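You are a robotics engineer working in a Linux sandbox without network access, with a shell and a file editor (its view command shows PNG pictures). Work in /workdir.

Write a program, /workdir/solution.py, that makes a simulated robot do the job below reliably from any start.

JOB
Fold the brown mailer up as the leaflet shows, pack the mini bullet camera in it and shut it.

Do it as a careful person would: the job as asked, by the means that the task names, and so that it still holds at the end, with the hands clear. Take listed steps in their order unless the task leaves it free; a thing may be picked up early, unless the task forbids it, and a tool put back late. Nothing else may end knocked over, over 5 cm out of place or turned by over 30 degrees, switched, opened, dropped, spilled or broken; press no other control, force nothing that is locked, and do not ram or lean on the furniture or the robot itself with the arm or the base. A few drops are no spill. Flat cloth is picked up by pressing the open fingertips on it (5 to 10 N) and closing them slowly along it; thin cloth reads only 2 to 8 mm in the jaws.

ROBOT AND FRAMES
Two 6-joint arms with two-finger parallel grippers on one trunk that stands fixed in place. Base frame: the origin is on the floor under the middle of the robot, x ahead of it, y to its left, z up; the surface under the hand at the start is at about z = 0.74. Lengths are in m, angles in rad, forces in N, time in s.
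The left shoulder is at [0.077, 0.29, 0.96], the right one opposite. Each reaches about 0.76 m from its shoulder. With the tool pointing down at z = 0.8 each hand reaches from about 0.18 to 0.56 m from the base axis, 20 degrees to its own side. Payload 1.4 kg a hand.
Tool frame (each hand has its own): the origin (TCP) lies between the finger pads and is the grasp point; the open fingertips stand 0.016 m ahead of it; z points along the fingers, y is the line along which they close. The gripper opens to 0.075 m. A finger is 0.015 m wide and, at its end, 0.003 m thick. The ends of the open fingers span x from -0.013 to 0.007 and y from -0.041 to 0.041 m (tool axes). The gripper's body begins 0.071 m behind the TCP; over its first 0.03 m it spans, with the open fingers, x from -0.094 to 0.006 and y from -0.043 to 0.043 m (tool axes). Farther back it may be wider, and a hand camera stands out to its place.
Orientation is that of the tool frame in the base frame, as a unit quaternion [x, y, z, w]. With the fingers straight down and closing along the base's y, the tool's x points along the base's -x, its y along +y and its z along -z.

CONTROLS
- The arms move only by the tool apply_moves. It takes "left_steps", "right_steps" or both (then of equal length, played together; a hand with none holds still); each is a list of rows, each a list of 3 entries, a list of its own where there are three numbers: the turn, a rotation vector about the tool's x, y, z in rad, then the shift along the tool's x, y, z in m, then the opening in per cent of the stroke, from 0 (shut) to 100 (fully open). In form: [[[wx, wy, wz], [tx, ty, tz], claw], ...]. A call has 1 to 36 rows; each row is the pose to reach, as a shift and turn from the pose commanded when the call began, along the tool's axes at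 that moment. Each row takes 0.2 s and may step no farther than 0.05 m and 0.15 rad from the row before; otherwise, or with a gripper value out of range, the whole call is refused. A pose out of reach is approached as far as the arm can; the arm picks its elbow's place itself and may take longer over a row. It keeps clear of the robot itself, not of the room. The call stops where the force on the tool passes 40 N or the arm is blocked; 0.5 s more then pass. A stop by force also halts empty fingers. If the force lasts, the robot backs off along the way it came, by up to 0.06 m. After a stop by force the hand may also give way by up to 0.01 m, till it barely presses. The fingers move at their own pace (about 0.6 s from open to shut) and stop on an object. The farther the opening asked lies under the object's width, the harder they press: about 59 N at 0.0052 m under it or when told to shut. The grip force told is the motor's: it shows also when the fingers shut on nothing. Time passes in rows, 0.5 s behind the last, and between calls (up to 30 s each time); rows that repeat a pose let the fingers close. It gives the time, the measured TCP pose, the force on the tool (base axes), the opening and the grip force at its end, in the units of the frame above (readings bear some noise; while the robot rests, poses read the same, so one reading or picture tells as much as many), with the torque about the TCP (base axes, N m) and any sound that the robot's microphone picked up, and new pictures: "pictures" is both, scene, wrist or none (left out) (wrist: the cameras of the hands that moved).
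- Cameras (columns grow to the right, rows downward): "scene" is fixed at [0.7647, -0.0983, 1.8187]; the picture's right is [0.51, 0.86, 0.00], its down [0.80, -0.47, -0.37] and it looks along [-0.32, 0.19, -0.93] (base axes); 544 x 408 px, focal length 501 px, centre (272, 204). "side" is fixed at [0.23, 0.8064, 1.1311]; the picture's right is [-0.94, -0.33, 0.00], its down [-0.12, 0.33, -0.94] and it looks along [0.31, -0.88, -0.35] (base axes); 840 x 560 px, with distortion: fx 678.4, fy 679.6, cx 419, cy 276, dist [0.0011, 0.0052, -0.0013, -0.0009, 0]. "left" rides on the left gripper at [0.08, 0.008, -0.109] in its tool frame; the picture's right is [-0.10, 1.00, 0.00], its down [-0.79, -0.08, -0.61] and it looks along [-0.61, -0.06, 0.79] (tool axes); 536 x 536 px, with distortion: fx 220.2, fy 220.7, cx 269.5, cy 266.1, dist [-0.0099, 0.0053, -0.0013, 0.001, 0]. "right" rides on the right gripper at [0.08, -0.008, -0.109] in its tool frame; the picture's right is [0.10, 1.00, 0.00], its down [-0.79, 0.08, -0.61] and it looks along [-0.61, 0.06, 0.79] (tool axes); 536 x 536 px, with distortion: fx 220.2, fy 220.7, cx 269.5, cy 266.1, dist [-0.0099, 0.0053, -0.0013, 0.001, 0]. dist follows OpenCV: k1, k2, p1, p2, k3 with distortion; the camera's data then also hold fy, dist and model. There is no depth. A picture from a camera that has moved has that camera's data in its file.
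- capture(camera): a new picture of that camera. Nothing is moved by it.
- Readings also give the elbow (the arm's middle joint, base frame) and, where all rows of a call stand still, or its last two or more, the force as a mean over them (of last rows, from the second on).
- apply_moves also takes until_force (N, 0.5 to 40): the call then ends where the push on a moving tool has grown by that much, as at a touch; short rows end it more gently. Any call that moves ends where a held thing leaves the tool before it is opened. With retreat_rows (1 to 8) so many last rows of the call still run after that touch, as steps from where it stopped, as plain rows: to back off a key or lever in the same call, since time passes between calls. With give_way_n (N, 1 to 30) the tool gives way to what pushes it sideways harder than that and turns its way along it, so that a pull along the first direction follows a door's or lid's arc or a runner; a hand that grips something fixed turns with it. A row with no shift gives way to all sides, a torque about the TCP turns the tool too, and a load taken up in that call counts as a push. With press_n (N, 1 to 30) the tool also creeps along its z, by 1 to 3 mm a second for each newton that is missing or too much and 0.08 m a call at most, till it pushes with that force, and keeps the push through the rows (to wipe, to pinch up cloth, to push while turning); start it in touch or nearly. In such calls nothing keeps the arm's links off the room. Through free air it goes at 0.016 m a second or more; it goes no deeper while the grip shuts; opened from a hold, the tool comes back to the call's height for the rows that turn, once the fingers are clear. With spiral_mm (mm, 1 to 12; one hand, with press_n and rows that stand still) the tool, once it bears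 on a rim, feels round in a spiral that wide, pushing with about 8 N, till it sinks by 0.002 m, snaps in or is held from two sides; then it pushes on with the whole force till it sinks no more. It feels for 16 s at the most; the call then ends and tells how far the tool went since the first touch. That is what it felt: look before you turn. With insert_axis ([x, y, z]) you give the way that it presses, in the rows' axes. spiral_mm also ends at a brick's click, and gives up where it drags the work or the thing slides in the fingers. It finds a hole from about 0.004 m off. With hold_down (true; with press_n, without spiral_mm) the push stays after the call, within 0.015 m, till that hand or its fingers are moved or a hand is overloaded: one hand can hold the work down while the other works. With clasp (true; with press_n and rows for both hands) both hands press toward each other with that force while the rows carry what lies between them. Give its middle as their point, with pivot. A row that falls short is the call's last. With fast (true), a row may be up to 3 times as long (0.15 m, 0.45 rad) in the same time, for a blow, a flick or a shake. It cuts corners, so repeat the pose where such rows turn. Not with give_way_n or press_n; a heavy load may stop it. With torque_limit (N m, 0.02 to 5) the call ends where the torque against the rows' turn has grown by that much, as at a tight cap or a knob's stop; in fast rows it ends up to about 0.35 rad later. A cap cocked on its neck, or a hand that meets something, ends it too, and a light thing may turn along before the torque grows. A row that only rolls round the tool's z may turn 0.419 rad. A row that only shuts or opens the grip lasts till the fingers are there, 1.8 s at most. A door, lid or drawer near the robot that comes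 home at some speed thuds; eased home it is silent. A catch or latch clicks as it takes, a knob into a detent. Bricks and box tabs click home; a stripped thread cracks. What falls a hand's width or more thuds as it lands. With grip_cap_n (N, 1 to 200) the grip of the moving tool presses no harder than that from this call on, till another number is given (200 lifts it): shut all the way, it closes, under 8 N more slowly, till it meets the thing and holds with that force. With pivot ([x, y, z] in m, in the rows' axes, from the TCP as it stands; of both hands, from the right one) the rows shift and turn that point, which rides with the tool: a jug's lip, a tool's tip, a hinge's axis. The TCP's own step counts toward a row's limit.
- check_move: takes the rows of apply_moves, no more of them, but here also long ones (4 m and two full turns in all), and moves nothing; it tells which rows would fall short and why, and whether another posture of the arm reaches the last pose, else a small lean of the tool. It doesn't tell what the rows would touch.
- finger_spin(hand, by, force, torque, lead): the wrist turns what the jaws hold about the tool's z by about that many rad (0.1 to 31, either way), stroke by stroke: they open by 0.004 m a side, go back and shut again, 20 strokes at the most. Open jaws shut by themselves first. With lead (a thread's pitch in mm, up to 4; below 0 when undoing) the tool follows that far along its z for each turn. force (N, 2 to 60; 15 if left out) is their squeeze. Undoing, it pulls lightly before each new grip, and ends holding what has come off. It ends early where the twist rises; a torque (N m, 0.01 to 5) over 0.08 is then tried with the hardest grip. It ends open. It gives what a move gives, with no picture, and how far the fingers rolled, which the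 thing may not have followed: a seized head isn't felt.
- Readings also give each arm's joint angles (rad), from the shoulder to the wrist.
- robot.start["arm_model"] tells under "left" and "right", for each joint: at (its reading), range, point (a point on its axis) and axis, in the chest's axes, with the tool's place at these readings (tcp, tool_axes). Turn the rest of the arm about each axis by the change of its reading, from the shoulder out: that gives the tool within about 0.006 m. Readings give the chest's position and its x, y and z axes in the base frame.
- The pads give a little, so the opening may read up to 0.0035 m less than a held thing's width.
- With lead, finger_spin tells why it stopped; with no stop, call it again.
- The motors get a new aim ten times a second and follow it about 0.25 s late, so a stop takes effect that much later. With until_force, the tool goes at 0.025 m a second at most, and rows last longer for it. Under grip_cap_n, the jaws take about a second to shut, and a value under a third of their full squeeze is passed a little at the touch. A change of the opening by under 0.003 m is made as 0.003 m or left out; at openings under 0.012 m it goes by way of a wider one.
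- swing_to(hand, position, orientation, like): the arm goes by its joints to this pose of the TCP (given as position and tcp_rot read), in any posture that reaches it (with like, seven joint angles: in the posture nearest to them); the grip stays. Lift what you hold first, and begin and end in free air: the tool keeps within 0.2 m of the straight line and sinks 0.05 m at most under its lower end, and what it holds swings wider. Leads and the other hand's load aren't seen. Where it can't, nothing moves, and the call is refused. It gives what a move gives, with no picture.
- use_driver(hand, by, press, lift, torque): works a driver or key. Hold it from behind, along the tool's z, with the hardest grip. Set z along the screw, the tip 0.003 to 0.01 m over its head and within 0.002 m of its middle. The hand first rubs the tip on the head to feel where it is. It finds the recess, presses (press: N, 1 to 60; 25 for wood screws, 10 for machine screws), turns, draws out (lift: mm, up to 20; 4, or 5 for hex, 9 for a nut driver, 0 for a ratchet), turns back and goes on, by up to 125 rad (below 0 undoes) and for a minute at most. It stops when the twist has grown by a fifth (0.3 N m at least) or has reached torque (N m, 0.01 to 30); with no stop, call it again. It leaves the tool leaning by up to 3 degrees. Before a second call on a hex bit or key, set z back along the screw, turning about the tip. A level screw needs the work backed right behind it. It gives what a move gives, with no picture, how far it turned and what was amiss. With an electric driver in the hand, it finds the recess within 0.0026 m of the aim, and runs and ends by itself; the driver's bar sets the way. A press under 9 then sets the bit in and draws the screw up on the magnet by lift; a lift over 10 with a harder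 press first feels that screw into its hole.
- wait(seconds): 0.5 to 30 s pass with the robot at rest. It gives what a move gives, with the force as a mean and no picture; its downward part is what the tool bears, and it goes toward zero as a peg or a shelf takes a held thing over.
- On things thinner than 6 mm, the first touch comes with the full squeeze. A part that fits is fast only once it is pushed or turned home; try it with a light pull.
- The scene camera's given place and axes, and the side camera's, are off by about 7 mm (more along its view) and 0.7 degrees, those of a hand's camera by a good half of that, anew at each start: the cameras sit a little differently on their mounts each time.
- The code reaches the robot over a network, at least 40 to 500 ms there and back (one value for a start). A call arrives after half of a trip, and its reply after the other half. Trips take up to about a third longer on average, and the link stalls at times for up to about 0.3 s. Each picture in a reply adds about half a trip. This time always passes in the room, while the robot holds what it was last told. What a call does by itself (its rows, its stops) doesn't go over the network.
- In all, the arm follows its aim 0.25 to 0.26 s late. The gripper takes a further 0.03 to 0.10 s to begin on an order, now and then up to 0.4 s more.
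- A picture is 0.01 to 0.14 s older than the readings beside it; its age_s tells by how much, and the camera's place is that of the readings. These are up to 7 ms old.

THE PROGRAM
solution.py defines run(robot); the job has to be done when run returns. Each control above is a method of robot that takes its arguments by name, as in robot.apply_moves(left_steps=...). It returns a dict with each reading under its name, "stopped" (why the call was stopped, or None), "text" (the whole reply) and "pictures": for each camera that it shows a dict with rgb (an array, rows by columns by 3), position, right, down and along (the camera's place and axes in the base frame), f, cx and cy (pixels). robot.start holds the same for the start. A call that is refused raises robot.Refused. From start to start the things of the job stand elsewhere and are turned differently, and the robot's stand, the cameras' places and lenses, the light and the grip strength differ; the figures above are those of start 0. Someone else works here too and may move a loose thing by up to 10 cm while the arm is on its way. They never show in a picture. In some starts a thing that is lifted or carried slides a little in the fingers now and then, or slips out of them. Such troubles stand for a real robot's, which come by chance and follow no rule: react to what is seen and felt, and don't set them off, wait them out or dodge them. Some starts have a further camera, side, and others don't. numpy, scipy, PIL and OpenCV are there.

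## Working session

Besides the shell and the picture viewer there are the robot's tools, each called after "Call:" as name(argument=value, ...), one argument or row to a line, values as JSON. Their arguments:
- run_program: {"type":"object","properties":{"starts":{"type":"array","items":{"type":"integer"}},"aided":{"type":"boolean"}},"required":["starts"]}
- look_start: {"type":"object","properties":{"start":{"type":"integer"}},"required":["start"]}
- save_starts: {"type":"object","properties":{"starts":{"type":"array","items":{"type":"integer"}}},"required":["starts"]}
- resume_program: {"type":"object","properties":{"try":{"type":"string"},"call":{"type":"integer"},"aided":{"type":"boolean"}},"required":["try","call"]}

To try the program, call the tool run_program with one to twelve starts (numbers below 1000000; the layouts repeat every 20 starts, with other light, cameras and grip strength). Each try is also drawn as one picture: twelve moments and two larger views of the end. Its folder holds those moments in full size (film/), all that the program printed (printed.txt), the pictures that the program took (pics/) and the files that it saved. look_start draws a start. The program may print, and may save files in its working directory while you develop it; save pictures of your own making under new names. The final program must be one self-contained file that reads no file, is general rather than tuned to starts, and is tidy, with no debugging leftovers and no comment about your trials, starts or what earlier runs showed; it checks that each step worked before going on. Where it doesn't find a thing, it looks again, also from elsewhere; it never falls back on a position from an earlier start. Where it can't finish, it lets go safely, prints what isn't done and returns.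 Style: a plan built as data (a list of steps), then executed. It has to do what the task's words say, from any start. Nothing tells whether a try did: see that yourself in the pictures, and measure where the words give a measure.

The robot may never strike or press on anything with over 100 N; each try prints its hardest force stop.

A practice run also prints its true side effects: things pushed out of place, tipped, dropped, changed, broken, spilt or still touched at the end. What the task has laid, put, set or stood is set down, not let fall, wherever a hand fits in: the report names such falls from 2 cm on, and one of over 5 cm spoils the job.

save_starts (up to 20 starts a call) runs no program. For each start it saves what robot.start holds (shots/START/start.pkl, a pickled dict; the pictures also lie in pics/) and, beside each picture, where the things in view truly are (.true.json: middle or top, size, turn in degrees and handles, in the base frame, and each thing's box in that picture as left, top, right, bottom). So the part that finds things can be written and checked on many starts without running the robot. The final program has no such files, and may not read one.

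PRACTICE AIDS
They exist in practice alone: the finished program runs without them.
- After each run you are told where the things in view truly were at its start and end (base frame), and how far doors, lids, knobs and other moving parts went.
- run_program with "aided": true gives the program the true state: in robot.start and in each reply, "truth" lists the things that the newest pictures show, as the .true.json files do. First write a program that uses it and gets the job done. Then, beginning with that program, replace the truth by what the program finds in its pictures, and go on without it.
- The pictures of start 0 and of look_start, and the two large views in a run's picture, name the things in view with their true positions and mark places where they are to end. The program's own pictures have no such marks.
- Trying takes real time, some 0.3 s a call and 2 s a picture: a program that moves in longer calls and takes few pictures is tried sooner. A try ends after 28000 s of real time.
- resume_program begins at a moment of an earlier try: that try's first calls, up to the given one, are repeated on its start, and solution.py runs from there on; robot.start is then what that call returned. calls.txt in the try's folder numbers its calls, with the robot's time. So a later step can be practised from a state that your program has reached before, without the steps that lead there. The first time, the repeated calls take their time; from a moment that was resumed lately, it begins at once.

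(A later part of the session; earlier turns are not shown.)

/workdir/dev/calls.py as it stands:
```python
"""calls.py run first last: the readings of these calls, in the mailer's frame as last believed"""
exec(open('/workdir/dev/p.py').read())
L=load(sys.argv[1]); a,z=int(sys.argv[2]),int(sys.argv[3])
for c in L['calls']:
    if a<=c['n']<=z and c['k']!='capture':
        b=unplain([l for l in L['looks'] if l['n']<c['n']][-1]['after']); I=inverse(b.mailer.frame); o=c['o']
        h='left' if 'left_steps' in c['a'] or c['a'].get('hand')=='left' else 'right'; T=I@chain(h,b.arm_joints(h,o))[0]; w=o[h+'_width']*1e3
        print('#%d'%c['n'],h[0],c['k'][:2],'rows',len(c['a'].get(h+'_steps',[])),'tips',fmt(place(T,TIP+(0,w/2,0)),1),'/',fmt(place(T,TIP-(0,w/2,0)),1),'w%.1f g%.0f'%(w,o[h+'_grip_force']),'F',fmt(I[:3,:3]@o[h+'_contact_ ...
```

```bash
cd /workdir && cat src/e_job.py
```

```text
# ---------------------------------------------------------------- the job

RAISING, RAISED, BENCH = np.array([(350, 80, 42), (355, 30, 0), (425, 20, -2)], float)     # x, y, heading
ANYWHERE, NEAR, CLOSE_BY = np.inf, (40, 45, 20), (25, 25, 7)     # how far from the bench the mailer may be
LOCKED = {'front wall': 89, 'back wall': 89.5, '{} front ear': 90, '{} back ear': 90, '{} outer wall': 90, '{} wall top': 86, '{} inner wall': 94}
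ASIDE = shift(420, -420, TABLE_Z)


def hovering(x, y, z):
    return Aim(shift(x, y, z) @ DOWN, STROKE)


class Job:
    def __init__(self, robot):
        self.arms = Arms(robot)
        self.eyes = Eyes(self.arms)
        self.item = None            # the bullet camera's frame, where it was last seen
        self.taken = None           # while it is carried: the ways that put it back
        self.holding = None         # the hand that holds the mailer, and the function that lays out its ways
        self.held = {}              # those ways
        self.resting = set()
        self.clicks = dict.fromkeys(SIDES, 0)
        self.seated = {side: [] for side in SIDES}      # where each side has been pressed home
        self.pressed = False        # whether the lid has been

    @property
    def mailer(self):
        return self.eyes.belief.mailer

    def angle(self, name):
        return self.eyes.belief[name][0]

    def is_at(self, station, within):
        return np.all(np.abs(self.eyes.belief['mailer'] - station) < within)

    # ---- looking and getting there

    def look(self, *outcomes, slid=4.0, hands=SIDES):
        self.eyes.look([*self.eyes.fixed, *hands], slid, outcomes or [{}])

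    def correct(self, side):
        self.arms.correct(side, np.radians(self.eyes.belief[f'{side} joints']))

    def travel(self, side, goal, load=0.0):
        other = OTHER[side]
        self.resting.discard(side)
        self.correct(side)
        self.arms.travel(side, goal, Obstacles(FURNITURE + self.mailer.blocks(), balls(other, self.arms.arm[other].aim, True), load))

    def rest(self, side):
        if side not in self.resting:
            self.travel(side, hovering(360, 310 * SIDES[side], 920))
            self.resting.add(side)

    def approach(self, side, make, see=None, **choices):
        """Goes above a place of work, looks from there, and lays out the hand's ways from what it sees."""
        for _ in range(4):
            choice = easiest(side, partial(make, self.mailer), **choices)
            self.travel(side, *make(self.mailer, **choice)['above'])
            (see or partial(self.look, slid=1.5, hands=[side]))()
            self.correct(side)
            ways = make(self.mailer, **choice)
            if gap(self.arms.tool(side), ways['above'][0].tool)[0] < 20:
                self.arms.move(side, ways['above'], rest=0)
                return ways
        raise Trouble('things keep moving')

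    def grasp(self, side, ways, force=200):
        self.arms.move(side, ways['reach'], pace=12)
        self.arms.move(side, ways['shut'], pace=100, rest=3, grip=force)

    def prepare(self, side, make):
        """Has the hand that does no work hold the mailer in the given way, or else rest."""
        if self.holding != (side, make):
            self.let_go()
            self.rest(OTHER[side] if make else side)
            if make:
                self.hold(side, make)

    def hold(self, side, make):
        self.held = self.approach(side, partial(make, side=side))
        self.holding = side, make
        if 'land' in self.held:
            self.arms.press(side, *self.held['land'])
        else:
            self.grasp(side, self.held)
            self.arms.move(side, self.held['rise'])
        self.look({'back wall': 86} if make is upright_ways else {}, hands=[OTHER[side]])

    def let_go(self):
        if self.holding:
            side = self.holding[0]
            self.rest(OTHER[side])
            self.arms.move(side, self.held.get('open', []) + self.held['leave'], pace=25)
            if self.holding[1] is upright_ways and not any(self.clicks.values()):
                self.eyes.expect('back wall', 68, 6)
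            self.holding = None

    def back_off(self):
        """Sets down what is carried and frees both hands, the one that holds the mailer last."""
        if self.taken:
            with suppress(Trouble):
                self.travel('right', *self.taken['lifted'], load=ITEM[1] / 2)
            self.put_item(self.taken)
        for side in sorted(SIDES, key=lambda side: bool(self.holding) and side == self.holding[0]):
            if self.holding and side == self.holding[0]:
                with suppress(Trouble):
                    self.let_go()
            if side not in self.resting:
                self.arms.withdraw(side)
                with suppress(Trouble):
                    self.rest(side)
        self.holding = None

    def recover(self):
        """Frees the hands and looks anew, if need be from other places."""
        self.back_off()
        for side, y in ((None, 0), ('left', 130), ('right', -110), ('left', 30)):
            with suppress(Trouble):
                if side:
                    self.rest(OTHER[side])
                    self.travel(side, hovering(320, y, 990))
                return self.look(slid=10)
        raise Trouble('the mailer is not found')

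    # ---- the bullet camera

    def survey(self, _):
        for side in ('right', 'left'):
            self.arms.travel(side, hovering(340, 340 * SIDES[side], 950), Obstacles(FURNITURE))
        self.eyes.find_blank('scene', 240, 60)
        x, y, _ = self.eyes.belief['mailer']
        x, y = np.clip(x + 10, 320, 390), np.clip(y + 70, 180, 310)
        for side, across in (('left', y), ('right', y - 310)):
            self.travel(side, hovering(x, across, 950))
            self.eyes.find_blank(side, 60, 10)
        if 'side' in self.eyes.fixed:
            try:
                self.eyes.find_blank('side', 40, 5)
            except Trouble:
                self.eyes.fixed.remove('side')
        self.find_item()

    def find_item(self):
        for y in (None, -200, -400, -30):
            if y:
                self.rest('left')
                self.travel('right', hovering(390, y, 950))
            self.eyes.take(['scene', 'right'])
            frame = self.eyes.item((440, -200), 330, 0.72)
            if frame is not None:
                self.item = frame
                return
        raise Trouble('the bullet camera is not seen')

    def see_item(self):
        self.eyes.take(['right'])
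        frame = self.eyes.item(self.item[:2, 3], 42, 0.33)
        if frame is None:
            return self.find_item()
        self.item = frame @ turn(z=180 * round((heading(self.item) - heading(frame)) / 180))

    def take_item(self, side, **choices):
        """Lifts the camera a little; tells the hand's attitude to it."""
        chosen = {}

        def make(_, half, **attitude):
            chosen.update(attitude)
            return item_ways(self.item @ turn(z=half), **attitude)

        ways = self.approach(side, make, self.see_item, half=(0, 180), **choices)
        self.grasp(side, ways, 30)
        self.taken = ways
        self.arms.move(side, ways['lifted'])
        return chosen

    def put_item(self, ways):
        """Takes the camera to a place and sets it down, unless it has slipped out on the way."""
        self.arms.move('right', ways['lifted'], pace=30)
        if self.arms.width('right') > 30:
            self.arms.move('right', [ways['shut'][0].moved(z=-1)], pace=10)
            self.arms.move('right', ways['reach'], rest=3)
        self.taken = None
        self.arms.move('right', ways['above'])

    def set_aside(self, side):
        attitude = self.take_item(side, tilt=(0, 15, 30, -15, -30), flip=(1, -1), lean=(0, -10, 10))
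        here = self.arms.arm[side].aim

        def make(half):
            ways = item_ways(ASIDE @ turn(z=half), **attitude)
            return {**ways, 'lifted': [here.toward(ways['lifted'][0], part) for part in np.linspace(0.1, 1, 10)]}

        self.put_item(make(**easiest(side, make, half=(0, 180, 25, -25, 155, -155))))
        self.item = ASIDE
        self.see_item()

    def pack(self, side):
        def inside():
            return self.mailer.frame @ shift(2, 0, CARD) @ turn(z=-8)

        attitude = self.take_item(side, tilt=(25,), flip=(1,), lean=(-10,))
        beside = item_ways(shift(y=-180) @ inside(), **attitude)['lifted'][0]
        self.arms.move(side, [beside], pace=30, rest=0)
        self.travel(side, *item_ways(inside(), lift=85, **attitude)['lifted'], load=ITEM[1] / 2)
        self.look(hands=[side])
        self.correct(side)
        self.item = inside()
        self.put_item(item_ways(self.item, opening=56, lift=85, **attitude))
        self.see_item()
        self.look()

    def is_aside(self):
        return self.item[1, 3] < -350

    def is_packed(self):
        inside = inverse(self.mailer.frame) @ self.item
        return abs(inside[0, 3]) < 20 and abs(inside[1, 3]) < 28

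    # ---- the folds

    def pinch_up(self, side, name, along, lean, flips, squeeze):
        arms = self.arms
        ways = self.approach(side, partial(pinch_ways, name=name, along=along), lean=(lean, lean - 6, lean - 12), tilt=(0, -10, 10, -20, 20), flip=flips)
        higher = arms.press(side, *ways['land'])
        ways = {key: [replace(goal, tool=shift(z=higher) @ goal.tool) for goal in way] for key, way in ways.items()}
        with suppress(Trouble):     # a finger that slips off the edge may stop the arm
            arms.move(side, ways['shut'], pace=100, rest=3, grip=squeeze)
            if arms.width(side) > 30:
                arms.move(side, ways['roll'])
                arms.move(side, ways['unroll'], pace=30)
        arms.move(side, ways['leave'], pace=30)
        self.look({name: max(self.angle(name), 20)}, slid=8)

    def drag(self, side):
        ways = self.approach(side, partial(drag_ways, station=RAISING), high=(45, 20), angle=(50, 60, 70, 80), tilt=(0, -10, 10, -15, 20))
        self.grasp(side, ways)
        for part in ('carry', 'ease', 'open', 'leave'):
            self.arms.move(side, ways[part], rest=2)
        x, y, _ = place(ways['ease'][0].tool, TIP) - place(turn(z=RAISING[2]), (78, 100, 0))
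        self.eyes.expect('mailer', (x, y, RAISING[2]), 10)
        self.look({'left back ear': 50}, slid=12)

    def raise_back(self, side):
        arms, other = self.arms, OTHER[side]
        ways = self.approach(side, partial(raise_ways, station=RAISED, final=BENCH + (10, -2, 5), angle=70, tilt=42, flip=-1))
        self.grasp(side, ways)
        arms.move(side, ways['slide'])
        self.eyes.expect('mailer', RAISED, 8)
        self.look({'back wall': 30, 'left back ear': 70}, slid=10, hands=[other])
        floor = self.approach(other, partial(floor_ways, side=other, u=-28, v=-10, tilt=25, lean=-10, press=20))
        arms.press(other, *floor['land'])
        arms.move(side, ways['rise'])
        arms.move(other, [floor['leave'][0].moved(*away) for away in ((0, 0, 0), (-30, -40, 70), (-50, -150, 120))])
        arms.move(side, ways['over'])
        arms.settle(side, 16, 2)
        arms.move(side, ways['ease'])
        arms.move(side, ways['open'], rest=3)
        arms.move(side, ways['leave'])
        self.eyes.expect('mailer', BENCH, 10)
        self.look({'back wall': 66, 'left back ear': 18}, slid=12)

    def raise_front(self, side, most, force):
        arms = self.arms
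        ways = self.approach(side, partial(front_wall_ways, most=most))
        arms.follow(side, ways['reach'], 2)
        arms.move(side, ways['lift'], pace=10)
        if arms.miss(side) > 20:
            raise Trouble('the finger is caught')
        arms.move(side, ways['sweep'])
        arms.follow(side, ways['flatten'], force)
        arms.settle(side, force, 2)
        arms.move(side, ways['leave'], pace=25)
        self.look({'front wall': 87, 'left front ear': -15, 'right front ear': -15})

    def sweep(self, side, make, bent, most=12.0):
        ways = self.approach(side, partial(make, side=side))
        self.arms.move(side, ways['reach'], pace=12)
        self.arms.move(side, ways['sweep'], pace=12 if 'squeeze' in ways else 20)
        if most:
            self.arms.settle(side, most)
        if 'squeeze' in ways:
            self.arms.move(side, ways['squeeze'], pace=12, rest=2, grip=200)
        self.arms.move(side, ways['leave'], pace=25)
        self.look(bent)

    def nudge(self, side, angle):
        beyond = angle + (angle - self.angle('front wall')) / 2
        self.sweep(side, partial(nudge_ways, angle=beyond), {'front wall': angle}, most=0)

    def roll(self, side):
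        arms, other, names = self.arms, OTHER[side], [f'{side} {name}' for name in SIDE_CREASES]
        ways = self.approach(side, partial(roll_ways, side=side))
        rest, clicks = {name: self.angle(name) for name in names}, arms.clicks
        flat = rest[names[0]] < 24
        if flat:
            arms.move(other, self.held['tip'], pace=10)
        arms.move(side, ways['reach'], pace=15)
        if flat:
            arms.move(other, self.held['level'], pace=10)
            self.look(dict(zip(names, (11, 6, 6))), hands=[side])
            if self.angle(names[0]) < 5 or not 80 < self.angle('back wall') < 93:
                raise Trouble('the mailer has slipped')
            self.correct(side)
            ways = roll_ways(self.mailer.folded(rest), side)
        arms.move(side, ways['sweep'], pace=10, grip=200)
        if arms.miss(side) < 18:
            arms.move(side, ways['squeeze'], pace=10)
            arms.move(side, ways['work in'], pace=10)
        arms.move(side, ways['open'], rest=2)
        arms.move(side, ways['leave'])
        self.clicks[side] += arms.clicks - clicks
        self.look(*(dict(zip(names, angles)) for angles in ((90, 78, 102), (55, 47, 67))))

    def seat(self, side):
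        arms, clicks = self.arms, self.arms.clicks
        u = (0, 22, -22)[len(self.seated[side]) % 3]
        ways = self.approach(side, partial(seat_ways, side=side, press=8, u=u))
        higher = arms.press(side, *ways['land'])
        for press in (18, 26, 34):
            goal = seat_ways(self.mailer, side, press, u)['land'][0]
            arms.move(side, [replace(goal, tool=shift(z=higher) @ goal.tool)], rest=2)
            if press > 20 and self.clicks[side] + arms.clicks - clicks >= 2:
                break
        arms.move(side, ways['leave'])
        self.seated[side].append(u)
        self.clicks[side] += arms.clicks - clicks
        if self.clicks[side] >= 2:
            for name, angle in LOCKED.items():
                self.eyes.belief.lock(name.format(side), angle)
        self.look(*({f'{side} {name}': angle for name, angle in zip(SIDE_CREASES, angles)} for angles in ((90, 84, 96), (55, 47, 67))))

    def set_straight(self, within):
        """Slides the mailer back to where both hands reach all of it."""
        for _ in range(2):
            if self.is_at(BENCH, within):
                return
            self.prepare('right', None)
            ways = self.approach('left', partial(carry_ways, station=BENCH), grip=handles(self.mailer))
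            self.grasp('left', ways)
            self.arms.move('left', ways['carry'])
            self.arms.settle('left', 4)
            self.arms.move('left', ways['open'], rest=3)
            self.arms.move('left', ways['leave'])
            self.eyes.expect('mailer', BENCH, 8)
            self.look(slid=10)

    def twist(self, side, grip, least, most, lid):
        ways = self.approach(side, partial(twist_ways, grip=grip, least=least, most=most, lid=lid))
        self.grasp(side, ways)
        for part in ('bend', 'ease', 'open', 'leave'):
            self.arms.move(side, ways[part], rest=2)
        self.look({grip.panel: set_by(most), 'lid': -3})

    def close(self, side):
        arms, other = self.arms, OTHER[side]
        ways = self.approach(side, close_ways)
        rest, self.pressed = {name: self.angle(name) for name in ('lid', 'tuck flap')}, False
        arms.move(side, ways['reach'], pace=12)
        arms.move(side, ways['tilt'], pace=10)
        self.look({'lid': max(self.angle('lid'), 37), 'tuck flap': 82}, hands=[other])
        self.hold(other, rim_ways)
        self.correct(side)
        ways = close_ways(self.mailer.folded(rest))
        arms.follow(side, ways['tuck'], 7)
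        arms.move(side, ways['lower'], pace=10)
        arms.move(side, ways['leave'], pace=10)
        self.eyes.expect('lid', 80, 5)
        self.let_go()
        self.rest(other)
        self.look({'lid': 86, 'tuck flap': 92}, {'lid': 50, 'tuck flap': 80})

    def press_lid(self, side):
        ways = self.approach(side, lid_ways)
        self.arms.move(side, ways['reach'], pace=8, rest=3)
        self.arms.move(side, ways['leave'])
        self.rest(side)
        self.pressed = True
        self.look({'lid': 90})


# ---------------------------------------------------------------- the plan

@dataclass
class Step:
    goal: str
    hand: str
    act: callable
    done: callable
    hold: callable = None   # how the other hand holds the mailer meanwhile
    within: tuple = CLOSE_BY
    back: int = 0           # how many steps to go back when it fails
    tries: int = 3
    needed: bool = True


def bent(name, least, most=180):
    return lambda job: least < job.angle(name) < most


def ear_step(side, wall):
    name = f'{side} {wall} ear'
    most, leaning = {'front': (148, 78), 'back': (160, 54)}[wall]
    make = partial(ear_ways, wall=wall, most=most)
    return Step(f'fold the {name} in', side, partial(Job.sweep, make=make, bent={name: 82, f'{wall} wall': leaning}), bent(name, 70),
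                floor_ways, tries=4)


def side_steps(side, hold):
    return [Step(f'roll the {side} side over its ears', side, Job.roll,
                 lambda job: job.clicks[side] or job.angle(f'{side} outer wall') > 82, hold, back=int(hold is upright_ways), tries=5),
            Step(f'click the {side} tabs into their slots', side, Job.seat,
                 lambda job: job.seated[side] and job.clicks[side] >= 2, None if hold is upright_ways else hold, NEAR, back=1)]


def wing_steps(side):
    name, s = f'{side} lid wing', SIDES[side]
    twist = partial(Job.twist, grip=Grip(side, name, 22, -12 * s, 32 * s, -s), least=20, most=95, lid=0)
    return [Step(f'bend the {name}', side, twist, bent(name, 33), steady_ways),
            Step(f'crease the {name} square', side, partial(Job.sweep, make=wing_ways, bent={name: 87}, most=0), bent(name, 76), steady_ways, back=1)]


PLAN = [
    Step('find the blank and the bullet camera', 'left', Job.survey, lambda job: job.item is not None, within=ANYWHERE),
    Step('set the bullet camera aside', 'right', Job.set_aside, Job.is_aside, within=ANYWHERE, tries=5),
    Step('lift the left back ear', 'left', partial(Job.pinch_up, name='left back ear', along=6, lean=42, flips=(-1, 1), squeeze=9),
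         bent('left back ear', 19), within=ANYWHERE, tries=8),
    Step('draw the blank within reach of both hands', 'left', Job.drag,
         lambda job: job.is_at(RAISING, (55, 35, 10)) and job.angle('left back ear') > 32, within=ANYWHERE, back=1, tries=4),
    Step('raise the back wall', 'left', Job.raise_back, bent('back wall', 48), within=ANYWHERE, back=2),
    Step('lift the front wall', 'left', partial(Job.pinch_up, name='front wall', along=-40, lean=33, flips=(1,), squeeze=11),
         bent('front wall', 14), within=NEAR, tries=10),
    Step('raise the front wall', 'left', partial(Job.raise_front, most=157, force=24), bent('front wall', 74), middle_ways, NEAR, back=1, tries=4),
    Step('crease the front wall further', 'left', partial(Job.raise_front, most=162, force=28), bent('front wall', 86), middle_ways, NEAR,
         tries=2, needed=False),
    Step('lean the front wall out, clear of its ears', 'left', partial(Job.nudge, angle=78), bent('front wall', 0, 85), floor_ways, tries=2, needed=False),
    ear_step('left', 'front'),
    ear_step('left', 'back'),
    ear_step('right', 'front'),
    ear_step('right', 'back'),
    Step('set the front wall upright', 'right', partial(Job.nudge, angle=88.5), bent('front wall', 85.5, 90.5), floor_ways, needed=False),
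    *side_steps('left', upright_ways),
    *side_steps('right', steady_ways),
    Step('pack the bullet camera', 'right', Job.pack, Job.is_packed, tries=5),
    Step('bend the tuck flap', 'left', partial(Job.twist, grip=Grip('left', 'tuck flap', 28, 40, -50), least=0, most=110, lid=-30),
         bent('tuck flap', 40), steady_ways),
    *wing_steps('left'),
    *wing_steps('right'),
    Step('lower the lid with its flaps inside', 'left', Job.close, bent('lid', 70), tries=4),
    Step('press the lid home', 'left', Job.press_lid, lambda job: job.pressed and job.angle('lid') > 86, within=ANYWHERE, back=1),
]


def execute(job, plan):
    """Does each step that is not done yet. Returns the steps that are left."""
    tried, number = [0] * len(plan), 0
    with suppress(Trouble, job.arms.robot.Refused):
        while number < len(plan):
            step = plan[number]
            spent = tried[number] == step.tries
            if step.done(job) or spent and not step.needed:
                number += 1
                continue
            if spent:
                break
            tried[number] += 1
            try:
                job.set_straight(step.within)
                job.prepare(OTHER[step.hand], step.hold)
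                step.act(job, step.hand)
            except (Trouble, job.arms.robot.Refused) as trouble:
                print(f'{step.goal}: {trouble}')
                job.recover()
            if not step.done(job):
                number -= step.back
    return plan[number:]


def run(robot):
    job = Job(robot)
    left = execute(job, PLAN)
    with suppress(Trouble, robot.Refused):
        job.back_off()
    for step in left:
        print('not done:', step.goal)
```

```bash
cd /workdir && cat src/a_core.py
```

```text
"""Fold a roll-end mailer from its flat blank, pack the bullet camera and shut the lid.

Lengths are in mm, forces in N and angles in degrees unless a name says otherwise; joint angles are in rad.
The mailer's frame lies under the middle of its floor: u toward the lid, v to the left, z up.
"""
import re
from contextlib import suppress
from dataclasses import dataclass, field, replace
from functools import partial
from itertools import product

import cv2
import numpy as np
from scipy.spatial.transform import Rotation

# ---------------------------------------------------------------- geometry

TABLE_Z = 740.0
SIDES = {'left': 1, 'right': -1}
OTHER = {'left': 'right', 'right': 'left'}


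class Trouble(Exception):
    """A step did not go as planned."""


def sin(degrees):
    return np.sin(np.radians(degrees))


def cos(degrees):
    return np.cos(np.radians(degrees))


def atan(y, x):
    return np.degrees(np.arctan2(y, x))


def rigid(position=(0, 0, 0), axes=np.eye(3)):
    frame = np.eye(4)
    frame[:3, :3], frame[:3, 3] = axes, position
    return frame


def shift(x=0.0, y=0.0, z=0.0):
    return rigid((x, y, z))


def turn(x=0.0, y=0.0, z=0.0):
    """The frame turned by this rotation vector."""
    return rigid(axes=cv2.Rodrigues(np.radians([x, y, z], dtype=float))[0])


def inverse(frame):
    return rigid(-frame[:3, :3].T @ frame[:3, 3], frame[:3, :3].T)


def place(frame, points):
    return np.asarray(points, float) @ frame[:3, :3].T + frame[:3, 3]


def rotvec(frame):
    return Rotation.from_matrix(frame[:3, :3]).as_rotvec(degrees=True)


def heading(frame):
    return atan(frame[1, 0], frame[0, 0])


def gap(a, b):
    """Distance and angle between two frames."""
    step = inverse(a) @ b
    return np.linalg.norm(step[:3, 3]), np.linalg.norm(rotvec(step))


def between(a, b, part):
    step = inverse(a) @ b
    return a @ shift(*part * step[:3, 3]) @ turn(*part * rotvec(step))


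# ---------------------------------------------------------------- the mailer

CARD = 2.8
CREASE_STRENGTH = 0.9       # the moment that folds a crease, in N mm for each mm of its length
ELASTIC = 17.0              # a crease bent no farther than this springs back fully
KEPT = 0.63                 # the part of any further bend that stays


def set_by(angle):
    """The angle that a crease springs back to from this one."""
    return KEPT * (angle - ELASTIC)


@dataclass
class Panel:
    parent: str
    crease: np.ndarray      # on the flat blank: x toward the panel, y along the crease, z out of the inner face
    outline: np.ndarray     # (u, v) on the flat blank

    def __post_init__(self):
        own = place(inverse(self.crease), np.c_[self.outline, np.zeros(len(self.outline))])
        self.length = own[:, 0].max()
        self.bounds = own[:, :2].min(axis=0), own[:, :2].max(axis=0)
        self.strength = CREASE_STRENGTH * np.ptp(own[own[:, 0] < 1, 1])


def cut_pattern():
    def panel(parent, u, v, direction, outline):
        return Panel(parent, shift(u, v, CARD / 2) @ turn(z=direction), np.array(outline, float))

    def mirrored(half):
        return half + [(u, -v) for u, v in half[::-1]]

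    panels = {
        'floor': panel(None, 0, 0, 0, mirrored([(-54, 93.3), (54, 93.3)])),
        'front wall': panel('floor', -54, 0, 180, mirrored([(-112, 90), (-54, 90)])),
        'back wall': panel('floor', 54, 0, 0, mirrored([(54, 90), (112, 90)])),
        'lid': panel('back wall', 112, 0, 0, mirrored([(112, 82), (216.6, 82)])),
        'tuck flap': panel('lid', 216.6, 0, 0, mirrored([(216.6, 77.8), (249, 77.5), (261, 72.5), (267.7, 59)])),
    }
    ear = [(57, 90), (110, 90), (108.5, 114), (95, 138.4), (61, 138.4), (57, 135)]
    for side, s in SIDES.items():
        for name, parent, u, v, outline in [
            ('front ear', 'front wall', -83.5, 90, [(-u, v) for u, v in ear]),
            ('back ear', 'back wall', 83.5, 90, ear),
            ('outer wall', 'floor', 0, 93.3, [(-55, 93.3), (55, 93.3), (55, 151.3), (-55, 151.3)]),
            ('wall top', f'{side} outer wall', 0, 151.3, [(-51, 151.3), (51, 151.3), (51, 158), (-51, 158)]),
            ('inner wall', f'{side} wall top', 0, 158, [(-51, 158), (51, 158), (48.5, 213), (-48.5, 213)]),
            ('lid wing', 'lid', 162, 82, [(114.5, 82), (118, 95), (125.5, 105.5), (139, 118), (159, 130.6), (193, 130.6), (210, 82)]),
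        ]:
            panels[f'{side} {name}'] = panel(parent, u, s * v, s * 90, [(a, s * b) for a, b in outline])
    return panels


PANELS = cut_pattern()


@dataclass
class Mailer:
    frame: np.ndarray
    angles: dict = field(default_factory=lambda: dict.fromkeys(PANELS, 0.0))

    def carried(self, name):
        """Takes points of the flat blank to where this panel has carried them, in the base frame."""
        panel = PANELS[name]
        if panel.parent is None:
            return self.frame
        return self.crease(name) @ turn(y=-self.angles[name]) @ inverse(panel.crease)

    def crease(self, name):
        return self.carried(PANELS[name].parent) @ PANELS[name].crease

    def face(self, name):
        """The crease's frame, turned with its panel."""
        return self.crease(name) @ turn(y=-self.angles[name])

    def folded(self, angles):
        return Mailer(self.frame, {**self.angles, **angles})

    def toward(self, station, part):
        """The mailer so far on its way to a station (x, y, heading) on the table."""
        first = np.r_[self.frame[:2, 3], heading(self.frame)]
        x, y, yaw = first + part * (station - first)
        return Mailer(shift(x, y, TABLE_Z) @ turn(z=yaw), self.angles)

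    def spring(self, name, angle):
        """The moment that bends a crease from where it rests to this angle."""
        rest = self.angles[name]
        farthest = max(angle, rest / KEPT + ELASTIC)
        return PANELS[name].strength * (angle - max(rest, set_by(angle))) / (farthest - set_by(farthest))

    def blocks(self):
        return [(self.face(name), (*panel.bounds[0], -CARD / 2), (*panel.bounds[1], CARD / 2)) if panel.parent else
                (self.frame, (*panel.bounds[0], 0), (*panel.bounds[1], CARD)) for name, panel in PANELS.items()]

    def corners(self):
        return np.vstack([place(self.carried(name), np.c_[panel.outline, np.full(len(panel.outline), CARD / 2)])
                          for name, panel in PANELS.items()])


# ---------------------------------------------------------------- the arms

DOWN = rigid(axes=np.diag([-1.0, 1.0, -1.0]))
TIP = np.array([-2.0, 0.0, 16.0])
WRIST = np.array([-44.0, 0.0, -166.3])
HAND = np.array([*product((-80, -44, -8), (-30, 0, 30), (-85,), (16,)), *product((-58, -30), (-44, 44), (-95,), (12,)),
                 (-44, 0, -130, 35), (-44, 0, -166, 36), (30, 0, -120, 9), (55, 0, -120, 9), (88, 0, -118, 23)], float)
FINGERS = np.array([(-2, 0, 10, 7), (-5, 0, -8, 10), (-10, 0, -28, 14), (-20, 0, -52, 18)], float)
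FURNITURE = [(np.eye(4), (-2000, -2000, 0), (2000, 2000, TABLE_Z)), (np.eye(4), (-200, -480, 0), (165, 480, 895))]
STROKE = 75.0
ZERO = np.array([0, 0, 1, 1, 1, 0]) * np.pi / 2
LOWER = np.array([-2.583, -1.535, 0.4, -1.535, 0.035, -2.059])
UPPER = np.array([3.019, 2.059, 3.054, 1.535, 3.106, 2.059])
STIFFNESS = np.array([80, 80, 80, 10, 10, 10]) * 1000.0     # N mm / rad
SAG = 3.0                           # how far the readings sink under a firm press
DEAD_BAND = np.array([4, 13, 9, 9, 9, 5.5]) / 1000
DETOURS = sorted(product((0, -50, -100, 50), (0, 60, 130), (0, 30, 70, 120)), key=np.linalg.norm)      # ahead, outward, up


def chain(side, joints):
    """The tool's frame, and a point and the direction of each joint's axis."""
    s = SIDES[side]
    points = [(60, 919), (80, 960), (80, 1224), (325, 1284), (325, 1210), (325, 1210)]
    axes = [(0, 0, -s), (0, 1, 0), (0, 1, 0), (0, 1, 0), (s, 0, 0), (0, 0, s)]
    frame, lines = np.eye(4), []
    for (x, z), axis, angle in zip(points, np.array(axes), np.degrees(joints - ZERO)):
        lines.append((place(frame, (x, 300 * s, z)), frame[:3, :3] @ axis))
        frame = frame @ shift(x, 300 * s, z) @ turn(*axis * angle) @ shift(-x, -300 * s, -z)
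    return frame @ shift(281, 300 * s, 1043.7) @ DOWN, *np.swapaxes(lines, 0, 1)


def forward(side, joints):
    """The tool's frame and its Jacobian."""
    tool, points, axes = chain(side, joints)
    return tool, np.vstack([np.cross(axes, tool[:3, 3] - points).T, axes.T])


def backward(side, tool):
    """The joint angles for a tool frame; the elbow's is out of its range where the arm is too short."""
    s = SIDES[side]
    x, y, z = place(tool, WRIST) - (60, 300 * s, 960)
    azimuth = np.arctan2(y, x)
    m = turn(z=-np.degrees(azimuth)) @ tool @ DOWN
    pitch, lean, roll = np.arctan2(m[0, 2], m[2, 2]), -np.arcsin(m[1, 2]), np.arctan2(m[1, 0], m[1, 1])
    out, up = np.hypot(x, y) - 20 + 74 * np.sin(pitch), z + 74 * np.cos(pitch)
    upper, fore, crank = 264, np.hypot(245, 60), np.arctan2(245, 60)
    bend = np.arccos(np.clip((out ** 2 + up ** 2 - upper ** 2 - fore ** 2) / (2 * upper * fore), -1, 1))
    shoulder = np.arctan2(out, up) - np.arctan2(fore * np.sin(bend), upper + fore * np.cos(bend))
    return ZERO + (-s * azimuth, shoulder, bend - crank, pitch - shoulder - bend + crank, s * lean, s * roll)


def margin(joints):
    return min((joints - LOWER).min(), (UPPER - joints).min())


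@dataclass
class Aim:
    """Where a hand truly is to be, how far open, and what it presses with there (base axes)."""
    tool: np.ndarray
    width: float = 0.0
    force: np.ndarray = field(default_factory=lambda: np.zeros(3))
    moment: np.ndarray = field(default_factory=lambda: np.zeros(3))     # about the TCP, N mm

    def toward(self, other, part):
        mixed = [a + part * (b - a) for a, b in
                 [(self.width, other.width), (self.force, other.force), (self.moment, other.moment)]]
        return Aim(between(self.tool, other.tool, part), *mixed)

    def moved(self, x=0.0, y=0.0, z=0.0):
        return Aim(shift(x, y, z) @ self.tool, self.width)

    def drawn_back(self, distance):
        return Aim(self.tool @ shift(z=-distance), self.width)

    def opened(self, width):
        return replace(self, width=width)

    def pushing(self, force):
        return Aim(self.tool, self.width, force, np.cross(self.tool[:3, :3] @ TIP, force))


def aim(frame, point, attitude, width=0.0, finger=0, force=(0, 0, 0), moment=(0, 0, 0)):
    """Puts the middle of the fingertips, or the tip of the finger on that side of the tool's y, on a point.

    All is given in `frame`; `attitude` turns the hand from pointing down that frame's z.
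    """
    tip = TIP + (0, finger * width / 2, 0)
    tool = frame @ shift(*point) @ attitude @ DOWN @ shift(*-tip)
    force = frame[:3, :3] @ force
    return Aim(tool, width, force, frame[:3, :3] @ moment + np.cross(tool[:3, :3] @ tip, force))


def motor_joints(side, goal, offsets=0.0):
    """The joint angles that reach an aim, and how far beyond them the soft joints must be told to go."""
    joints = backward(side, goal.tool)
    return joints - offsets, forward(side, joints)[1].T @ np.r_[goal.force, goal.moment] / STIFFNESS


def reach_margin(side, path):
    return min(margin(sum(motor_joints(side, goal))) for goal in path)


def within_reach(side, goal):
    """The aim, with the hand turned about its fingertips as far as the joints need."""
    tool = goal.tool
    for _ in range(12):
        tool = chain(side, np.clip(backward(side, tool), LOWER + 0.03, UPPER - 0.03))[0]
        tool = shift(*place(goal.tool, TIP) - place(tool, TIP)) @ tool
    return replace(goal, tool=tool)


def balls(side, goal, fingers=False):
    """The arm as balls (x, y, z, radius)."""
    _, points, axes = chain(side, backward(side, goal.tool))
    own = np.vstack([HAND] + [FINGERS + (0, s * goal.width / 2, 0, 0) for s in (-1, 1) if fingers])
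    links = [*np.linspace(points[2], points[3], 6), points[4] + SIDES[side] * 45 * axes[4], points[4] + SIDES[side] * 72 * axes[4]]
    return np.vstack([np.c_[place(goal.tool, own[:, :3]), own[:, 3]], np.c_[links, np.full(len(links), 35)]])


@dataclass
class Obstacles:
    blocks: list            # (frame, low corner, high corner)
    arm: np.ndarray = field(default_factory=lambda: np.zeros((0, 4)))
    load: float = 0.0       # the radius of what the moving hand holds

    def room(self, side, path, fingers=False):
        """How far the arm keeps from them on a path."""
        own = np.vstack([balls(side, goal, fingers) for goal in path] + [(*goal.tool[:3, 3], self.load) for goal in path if self.load])
        rooms = [np.linalg.norm(own[:, :3] - ball[:3], axis=1) - ball[3] - 10 for ball in self.arm]
        for frame, low, high in self.blocks:
            points = place(inverse(frame), own[:, :3])
            rooms.append(np.linalg.norm(points - np.clip(points, low, high), axis=1))
        return (np.min(rooms, axis=0) - own[:, 3]).min()

    def ease(self, side, path, fingers=False):
        """Above 1 where a path is well within reach and clear, below 0 where it cannot be gone."""
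        return min(reach_margin(side, path) / 0.15, self.room(side, path, fingers) / 15)


def easiest(side, make, around=Obstacles(FURNITURE), **choices):
    """Of all choices for the ways that `make` lays out, the first that is easy to go, else the easiest."""
    best = (-0.5, None)
    for values in product(*choices.values()):
        choice = dict(zip(choices, values))
        score = around.ease(side, sum(make(**choice).values(), []))
        if score > best[0]:
            best = (score, choice)
        if score >= 1:
            break
    if best[1] is None:
        raise Trouble(f'the {side} arm cannot get there')
    return best[1]


def read_tool(reading, side):
    return rigid(np.multiply(reading[f'{side}_position'], 1000), Rotation.from_quat(reading[f'{side}_tcp_rot']).as_matrix())


class Arm:
    """Turns aims into commands: it allows for the joints' offsets, softness and friction."""

    def __init__(self, side, reading):
        self.side = side
        self.offsets = np.zeros(6)      # true minus read joint angles
        self.rest_at(reading)

    def rest_at(self, reading):
        self.commanded = read_tool(reading, self.side)
        self.joints = backward(self.side, self.commanded)
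        self.drag = np.zeros(6)         # the way each joint last moved
        self.aim = Aim(forward(self.side, self.joints + self.offsets)[0], reading[f'{self.side}_width'] * 1000)

    def command_for(self, goal):
        joints, give = motor_joints(self.side, goal, self.offsets)
        self.drag = np.clip(self.drag + (joints - self.joints) / 0.002, -1, 1)
        self.joints, self.aim = joints, goal
        return forward(self.side, np.clip(joints + give + DEAD_BAND * self.drag, LOWER + 0.004, UPPER - 0.004))[0]

    def row(self, command, width):
        step = inverse(self.commanded) @ command
        return [np.radians(rotvec(step)).tolist(), (step[:3, 3] / 1000).tolist(), float(np.clip(100 * width / STROKE, 0, 100))]


class Arms:
    def __init__(self, robot):
        self.robot = robot
        self.reading = robot.start
        self.clicks = 0
        self.arm = {side: Arm(side, robot.start) for side in SIDES}

    def width(self, side):
        return self.reading[f'{side}_width'] * 1000

    def tool(self, side):
        """Where the tool truly is, as far as the readings tell."""
        return forward(side, backward(side, read_tool(self.reading, side)) + self.arm[side].offsets)[0]

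    def miss(self, side):
        """How far the fingertips are from their aim."""
        return np.linalg.norm(place(self.arm[side].aim.tool, TIP) - place(self.tool(side), TIP))

    def correct(self, side, offsets):
        """Takes over new joint offsets; the hand stays where it is."""
        arm = self.arm[side]
        arm.offsets, arm.aim = offsets, replace(arm.aim, tool=chain(side, arm.joints + offsets)[0])

    def move(self, side, path, pace=20.0, rest=1, grip=None):
        """Takes a hand through a list of aims, at about `pace` mm a row."""
        arm = self.arm[side]
        goals, last = [], arm.aim
        for goal in path:
            distance, angle = gap(last.tool, goal.tool)
            count = int(np.ceil(max(distance / pace, angle / (2 + pace / 5), np.linalg.norm(goal.force - last.force) / 4,
                                    abs(goal.width - last.width) / (2 * pace), 1)))
            goals += [last.toward(goal, (i + 1) / count) for i in range(count)]
            last = goal
        if reach_margin(side, goals) < -0.12:
            raise Trouble(f'the {side} arm cannot reach')
        goals += [last] * rest
        rows, command = [], arm.commanded
        for number, goal in enumerate(goals):
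            start, command = command, arm.command_for(goal)
            distance, angle = gap(start, command)
            count = int(np.ceil(max(distance / 47, angle / 8.3, 1)))
            rows += [(between(start, command, (i + 1) / count), goal.width, number) for i in range(count)]
        for first in range(0, len(rows), 36):
            part = rows[first:first + 36]
            options = {f'{side}_steps': [arm.row(command, width) for command, width, _ in part]}
            if grip:
                options['grip_cap_n'] = grip
            self.reading = self.robot.apply_moves(**options)
            arm.commanded = part[-1][0]
            self.clicks += self.reading['text'].count('click')
            stop = self.reading['stopped']
            if stop:
                self.take_up(side)
            if stop and 'left the tool' in stop:
                row = min(map(int, re.findall(r'row (\d+)', stop) + [len(part)]))
                return self.move(side, goals[part[row - 1][2]:], pace=40, rest=0)
            if stop:
                raise Trouble(f'the {side} arm was {stop}')
            if any(float(metres) > 0.02 for metres in re.findall(r'short by (\d+\.\d+) m', self.reading['text'])):
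                raise Trouble(f'the {side} arm fell short')

    def take_up(self, side):
        """A stop leaves both hands where they are; the other one takes up its push again."""
        held = self.arm[OTHER[side]].aim
        for arm in self.arm.values():
            arm.rest_at(self.reading)
        if np.any(held.force):
            self.move(OTHER[side], [held])

    def settle(self, side, most=10.0, rounds=3, tolerance=2.0):
        """Pushes on, with up to `most` N, till the hand has truly reached its aim."""
        arm = self.arm[side]
        for _ in range(rounds):
            goal = arm.aim
            if self.miss(side) < tolerance:
                return
            joints = backward(side, goal.tool)
            missing = joints - backward(side, self.tool(side))
            loaded = missing * arm.drag > 0
            arm.drag = np.where(np.abs(missing) > 0.002, np.sign(missing), arm.drag)
            load = np.r_[goal.force, goal.moment] + np.linalg.solve(forward(side, joints)[1].T, STIFFNESS * missing * loaded)
            load *= most / max(most, np.linalg.norm(load[:3]))
            self.move(side, [replace(goal, force=load[:3], moment=load[3:])])

    def follow(self, side, path, most):
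        """Goes from aim to aim and settles at each; the push found at one is kept for the next."""
        force, moment = np.zeros((2, 3))
        for goal in path:
            self.move(side, [replace(goal, force=goal.force + force, moment=goal.moment + moment)], pace=10)
            self.settle(side, most, 2)
            force, moment = self.arm[side].aim.force - goal.force, self.arm[side].aim.moment - goal.moment

    def press(self, side, goal):
        """Sets the fingertips down at an aim, and only then builds up its force. Tells how much higher they met something."""
        free = Aim(goal.tool, goal.width)
        self.move(side, [free.moved(z=9)], pace=15, rest=0)
        self.settle(side, 3, 1)
        self.move(side, [free.moved(z=-6)], pace=5)
        higher = np.clip((self.tool(side) - goal.tool)[2, 3] - SAG, -10, 6)
        self.move(side, [replace(goal, tool=shift(z=higher) @ goal.tool)])
        return higher

    def withdraw(self, side):
        """Opens a hand a little and draws it back and up, as far as it will go."""
        free = Aim(self.tool(side), min(self.width(side) + 20, STROKE))
        for distance in (0, 20, 45):
            with suppress(Trouble):
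                self.move(side, [within_reach(side, free.drawn_back(distance).moved(z=distance / 3))], pace=12)

    def travel(self, side, goal, around):
        """Goes to an aim through free air, by the joints, with the least detour that keeps clear."""
        here = self.arm[side].aim
        first, last = (backward(side, end.tool) for end in (here, goal))
        count = int(np.ceil(max(gap(here.tool, goal.tool)[0] / 30, np.abs(last - first).max() / 0.12, 4)))
        parts = np.arange(1, count) / count
        direct = [Aim(forward(side, first + part * (last - first))[0], here.toward(goal, part).width) for part in parts]
        enough, best = min(1, around.ease(side, [here, goal], fingers=True)) - 0.05, (-np.inf, None)
        for x, y, z in DETOURS:
            path = [step.moved(*sin(180 * part) ** 0.7 * np.array([x, SIDES[side] * y, z])) for step, part in zip(direct, parts)]
            best = max(best, (around.ease(side, path, fingers=True), path), key=lambda pair: pair[0])
            if best[0] >= enough:
                break
        if best[0] < min(enough, 0):
            raise Trouble(f'the {side} arm finds no free way')
        self.move(side, best[1] + [goal], pace=45)
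        self.anchor(side)

    def anchor(self, side):
        """Rows are relative to the last command; where the readings show that it was lost, it is given anew."""
        arm = self.arm[side]
        joints = backward(side, arm.commanded)
        if np.any(np.abs(backward(side, read_tool(self.reading, side)) - joints) > 2 * DEAD_BAND):
            self.reading = self.robot.swing_to(hand=side, position=(arm.commanded[:3, 3] / 1000).tolist(), like=np.insert(joints, 2, 0).tolist(),
                                               orientation=Rotation.from_matrix(arm.commanded[:3, :3]).as_quat().tolist())
```

```bash
cd /workdir && python3 dev/calls.py 082s41 618 658; echo; python3 dev/calls.py 080s44 505 548
```

```text
#619 l ap rows 1 tips 91.5 27.5 221.8 / 35.7 27.5 221.4 w55.8 g0 F 3 -1 1 
#620 l ap rows 4 tips 89.0 31.0 187.3 / 33.2 31.0 187.8 w55.8 g0 F 4 -2 1 
#621 l ap rows 14 tips 16.5 32.3 130.9 / -38.9 32.3 129.6 w55.4 g0 F -2 2 3 
#625 r ap rows 9 tips 5.8 -112.8 85.3 / 6.2 -119.2 82.7 w6.9 g0 F -5 -1 0 
#629 r ap rows 1 tips 5.3 -112.0 83.9 / 5.7 -118.4 81.4 w6.9 g0 F 0 0 -2 
#630 r ap rows 2 tips 7.1 -87.0 72.3 / 7.5 -93.3 69.7 w6.9 g0 F -4 -2 0 
#631 r ap rows 4 tips 9.1 -87.4 61.9 / 9.4 -93.8 59.3 w6.9 g1 F 2 0 4 
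#632 r ap rows 7 tips 7.4 -88.7 58.3 / 7.7 -94.5 56.0 w6.3 g0 F 0 -3 19 
#636 l ap rows 4 tips 3.1 34.9 117.6 / -43.4 34.7 111.7 w46.9 g1 F 0 0 2 
#637 l ap rows 2 tips 4.4 35.0 118.0 / -42.4 35.0 111.6 w47.2 g1 F -3 1 2 
#638 l ap rows 2 tips 7.0 34.8 119.7 / -39.7 34.8 112.7 w47.2 g1 F -4 2 2 
#639 l ap rows 4 tips 3.9 35.4 118.0 / -35.4 34.6 107.7 w40.6 g2 F -4 2 6 
#640 l ap rows 2 tips 2.6 35.2 110.8 / -37.0 34.7 100.7 w40.9 g2 F -5 3 4 
#641 l ap rows 2 tips 3.5 34.4 110.7 / -36.1 34.6 100.6 w40.9 g2 F -7 5 3 
#642 l ap rows 2 tips 11.9 31.6 105.1 / -21.1 31.3 93.4 w35.0 g1 F -1 0 2 
#643 l ap rows 3 tips 13.2 29.6 113.5 / -19.7 29.4 101.5 w35.0 g1 F -1 1 1 
#644 l ap rows 2 tips 12.0 29.6 112.6 / -20.9 29.4 100.8 w35.0 g1 F -3 3 1 
#645 l ap rows 3 tips 6.5 30.3 109.0 / -19.4 29.9 97.3 w28.4 g1 F 0 0 2 
#646 l ap rows 2 tips 6.0 30.1 108.1 / -19.9 29.8 96.4 w28.4 g1 F -2 3 2 
#647 l ap rows 3 tips 1.0 31.1 99.3 / -23.9 30.4 85.6 w28.4 g1 F -1 0 2 
#648 l ap rows 3 tips -0.2 31.8 91.4 / -27.3 30.5 75.1 w31.7 g0 F -2 2 2 
#649 l ap rows 2 tips -1.8 29.9 89.9 / -29.0 29.0 73.6 w31.7 g0 F -3 4 2 
#650 l ap rows 3 tips -0.4 29.1 82.8 / -32.2 27.7 62.8 w37.6 g1 F -1 2 3 
#651 l ap rows 2 tips 0.0 29.6 81.9 / -31.8 28.3 62.0 w37.6 g0 F -2 2 3 
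#652 l ap rows 2 tips -1.0 27.9 79.8 / -33.1 27.7 60.3 w37.6 g0 F -3 3 1 
#653 l ap rows 12 tips -4.1 27.9 65.6 / -74.2 27.9 60.5 w70.3 g1 F 0 -2 7 
#654 l ap rows 9 tips -5.9 32.0 109.1 / -76.1 32.0 105.0 w70.3 g0 F 1 0 -1 
#655 l ap rows 21 tips -58.5 340.4 163.6 / -60.1 267.2 163.0 w73.3 g0 F 3 0 0 
#656 l sw rows 0 tips -58.7 340.5 163.1 / -60.4 267.3 162.5 w73.3 g0 F 3 0 0 
#657 r ap rows 9 tips 6.8 -112.6 83.0 / 7.2 -119.0 80.5 w6.9 g0 F 2 1 -1 
#658 r ap rows 9 tips -69.9 -279.2 163.4 / -71.1 -354.1 163.4 w74.9 g0 F 3 0 1 

#506 l ap rows 1 tips 83.9 27.9 217.6 / 29.1 27.9 217.5 w54.8 g0 F 2 -1 0 
#507 l ap rows 4 tips 80.8 32.9 187.5 / 26.0 32.5 188.2 w54.8 g0 F 1 -1 1 
#508 l ap rows 13 tips 17.2 32.8 130.6 / -37.3 32.8 129.1 w54.6 g0 F -1 1 3 
#512 r ap rows 9 tips 6.2 -112.9 83.0 / 6.5 -119.7 80.3 w7.3 g0 F -2 0 1 
#516 r ap rows 1 tips 4.0 -112.3 82.0 / 4.4 -119.1 79.3 w7.3 g0 F 4 1 -2 
#517 r ap rows 2 tips 6.9 -88.5 72.3 / 7.3 -95.3 69.6 w7.3 g0 F -3 -1 1 
#518 r ap rows 5 tips 7.7 -87.4 61.7 / 8.1 -94.2 59.0 w7.3 g0 F -2 -1 5 
#519 r ap rows 7 tips 6.3 -88.0 59.1 / 6.7 -95.2 56.2 w7.8 g2 F 2 -1 18 
#523 l ap rows 4 tips 5.5 34.9 121.4 / -41.9 34.9 114.5 w47.9 g1 F 1 -1 3 
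#524 l ap rows 2 tips 4.6 34.7 118.1 / -42.9 34.6 111.2 w48.0 g1 F -2 1 4 
#525 l ap rows 2 tips 6.6 33.7 118.0 / -40.9 33.8 111.0 w48.0 g2 F -1 1 3 
#526 l ap rows 4 tips 1.0 34.4 114.5 / -38.1 34.1 104.4 w40.4 g1 F -3 1 5 
#527 l ap rows 2 tips 2.4 33.3 112.1 / -36.8 33.2 101.8 w40.5 g1 F -5 3 4 
#528 l ap rows 2 tips 3.6 34.7 112.3 / -35.6 34.6 102.1 w40.5 g2 F -5 3 2 
#529 l ap rows 2 tips 3.6 31.7 106.8 / -29.4 31.7 95.9 w34.7 g2 F -2 1 3 
#530 l ap rows 2 tips 3.9 30.8 107.6 / -29.1 30.9 96.7 w34.8 g1 F -3 2 2 
#531 l ap rows 2 tips 6.4 28.8 111.5 / -26.5 28.9 100.3 w34.7 g1 F -3 2 1 
#532 l ap rows 3 tips 9.4 27.2 112.8 / -16.3 27.0 100.8 w28.3 g1 F -1 0 2 
#533 l ap rows 4 tips 9.0 27.8 111.7 / -16.8 27.6 99.5 w28.5 g2 F 0 -2 3 
#534 l ap rows 2 tips 8.3 27.5 110.8 / -17.6 27.3 98.6 w28.6 g2 F -4 3 3 
#535 l ap rows 3 tips 3.9 27.6 105.0 / -20.8 27.3 90.7 w28.6 g2 F 0 -1 2 
#536 l ap rows 2 tips 3.5 27.3 104.3 / -21.3 27.0 90.1 w28.6 g2 F -3 3 4 
#537 l ap rows 2 tips 3.0 27.0 103.9 / -21.9 26.8 89.8 w28.6 g3 F -1 2 3 
#538 l ap rows 3 tips 0.8 27.7 95.6 / -26.7 27.4 78.6 w32.3 g2 F -1 1 5 
#539 l ap rows 2 tips -1.3 27.9 91.4 / -29.0 27.9 74.6 w32.4 g3 F -1 0 6 
#540 l ap rows 2 tips -2.4 29.3 88.3 / -30.3 29.2 71.8 w32.4 g4 F -1 0 4 
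#541 l ap rows 3 tips -5.3 28.6 77.5 / -38.1 28.5 58.0 w38.2 g2 F -1 2 3 
#542 l ap rows 2 tips -4.5 29.2 79.0 / -37.4 29.1 59.7 w38.2 g3 F -2 1 2 
#543 l ap rows 2 tips -4.7 29.4 78.7 / -37.6 29.3 59.4 w38.2 g3 F 0 -2 2 
#544 l ap rows 12 tips -5.7 28.1 57.5 / -75.6 28.5 52.8 w70.1 g1 F 1 0 6 
#545 l ap rows 9 tips -10.0 32.2 109.0 / -79.8 32.3 105.4 w69.9 g0 F 0 1 -2 
#546 l ap rows 19 tips -73.3 326.4 164.9 / -71.0 253.5 164.5 w72.9 g0 F 0 0 -1 
#547 r ap rows 9 tips 8.0 -111.9 85.6 / 8.4 -118.7 82.9 w7.3 g0 F 2 1 -0 
#548 r ap rows 9 tips -48.4 -293.0 163.6 / -45.9 -367.8 163.4 w74.8 g0 F -1 0 -0 
```

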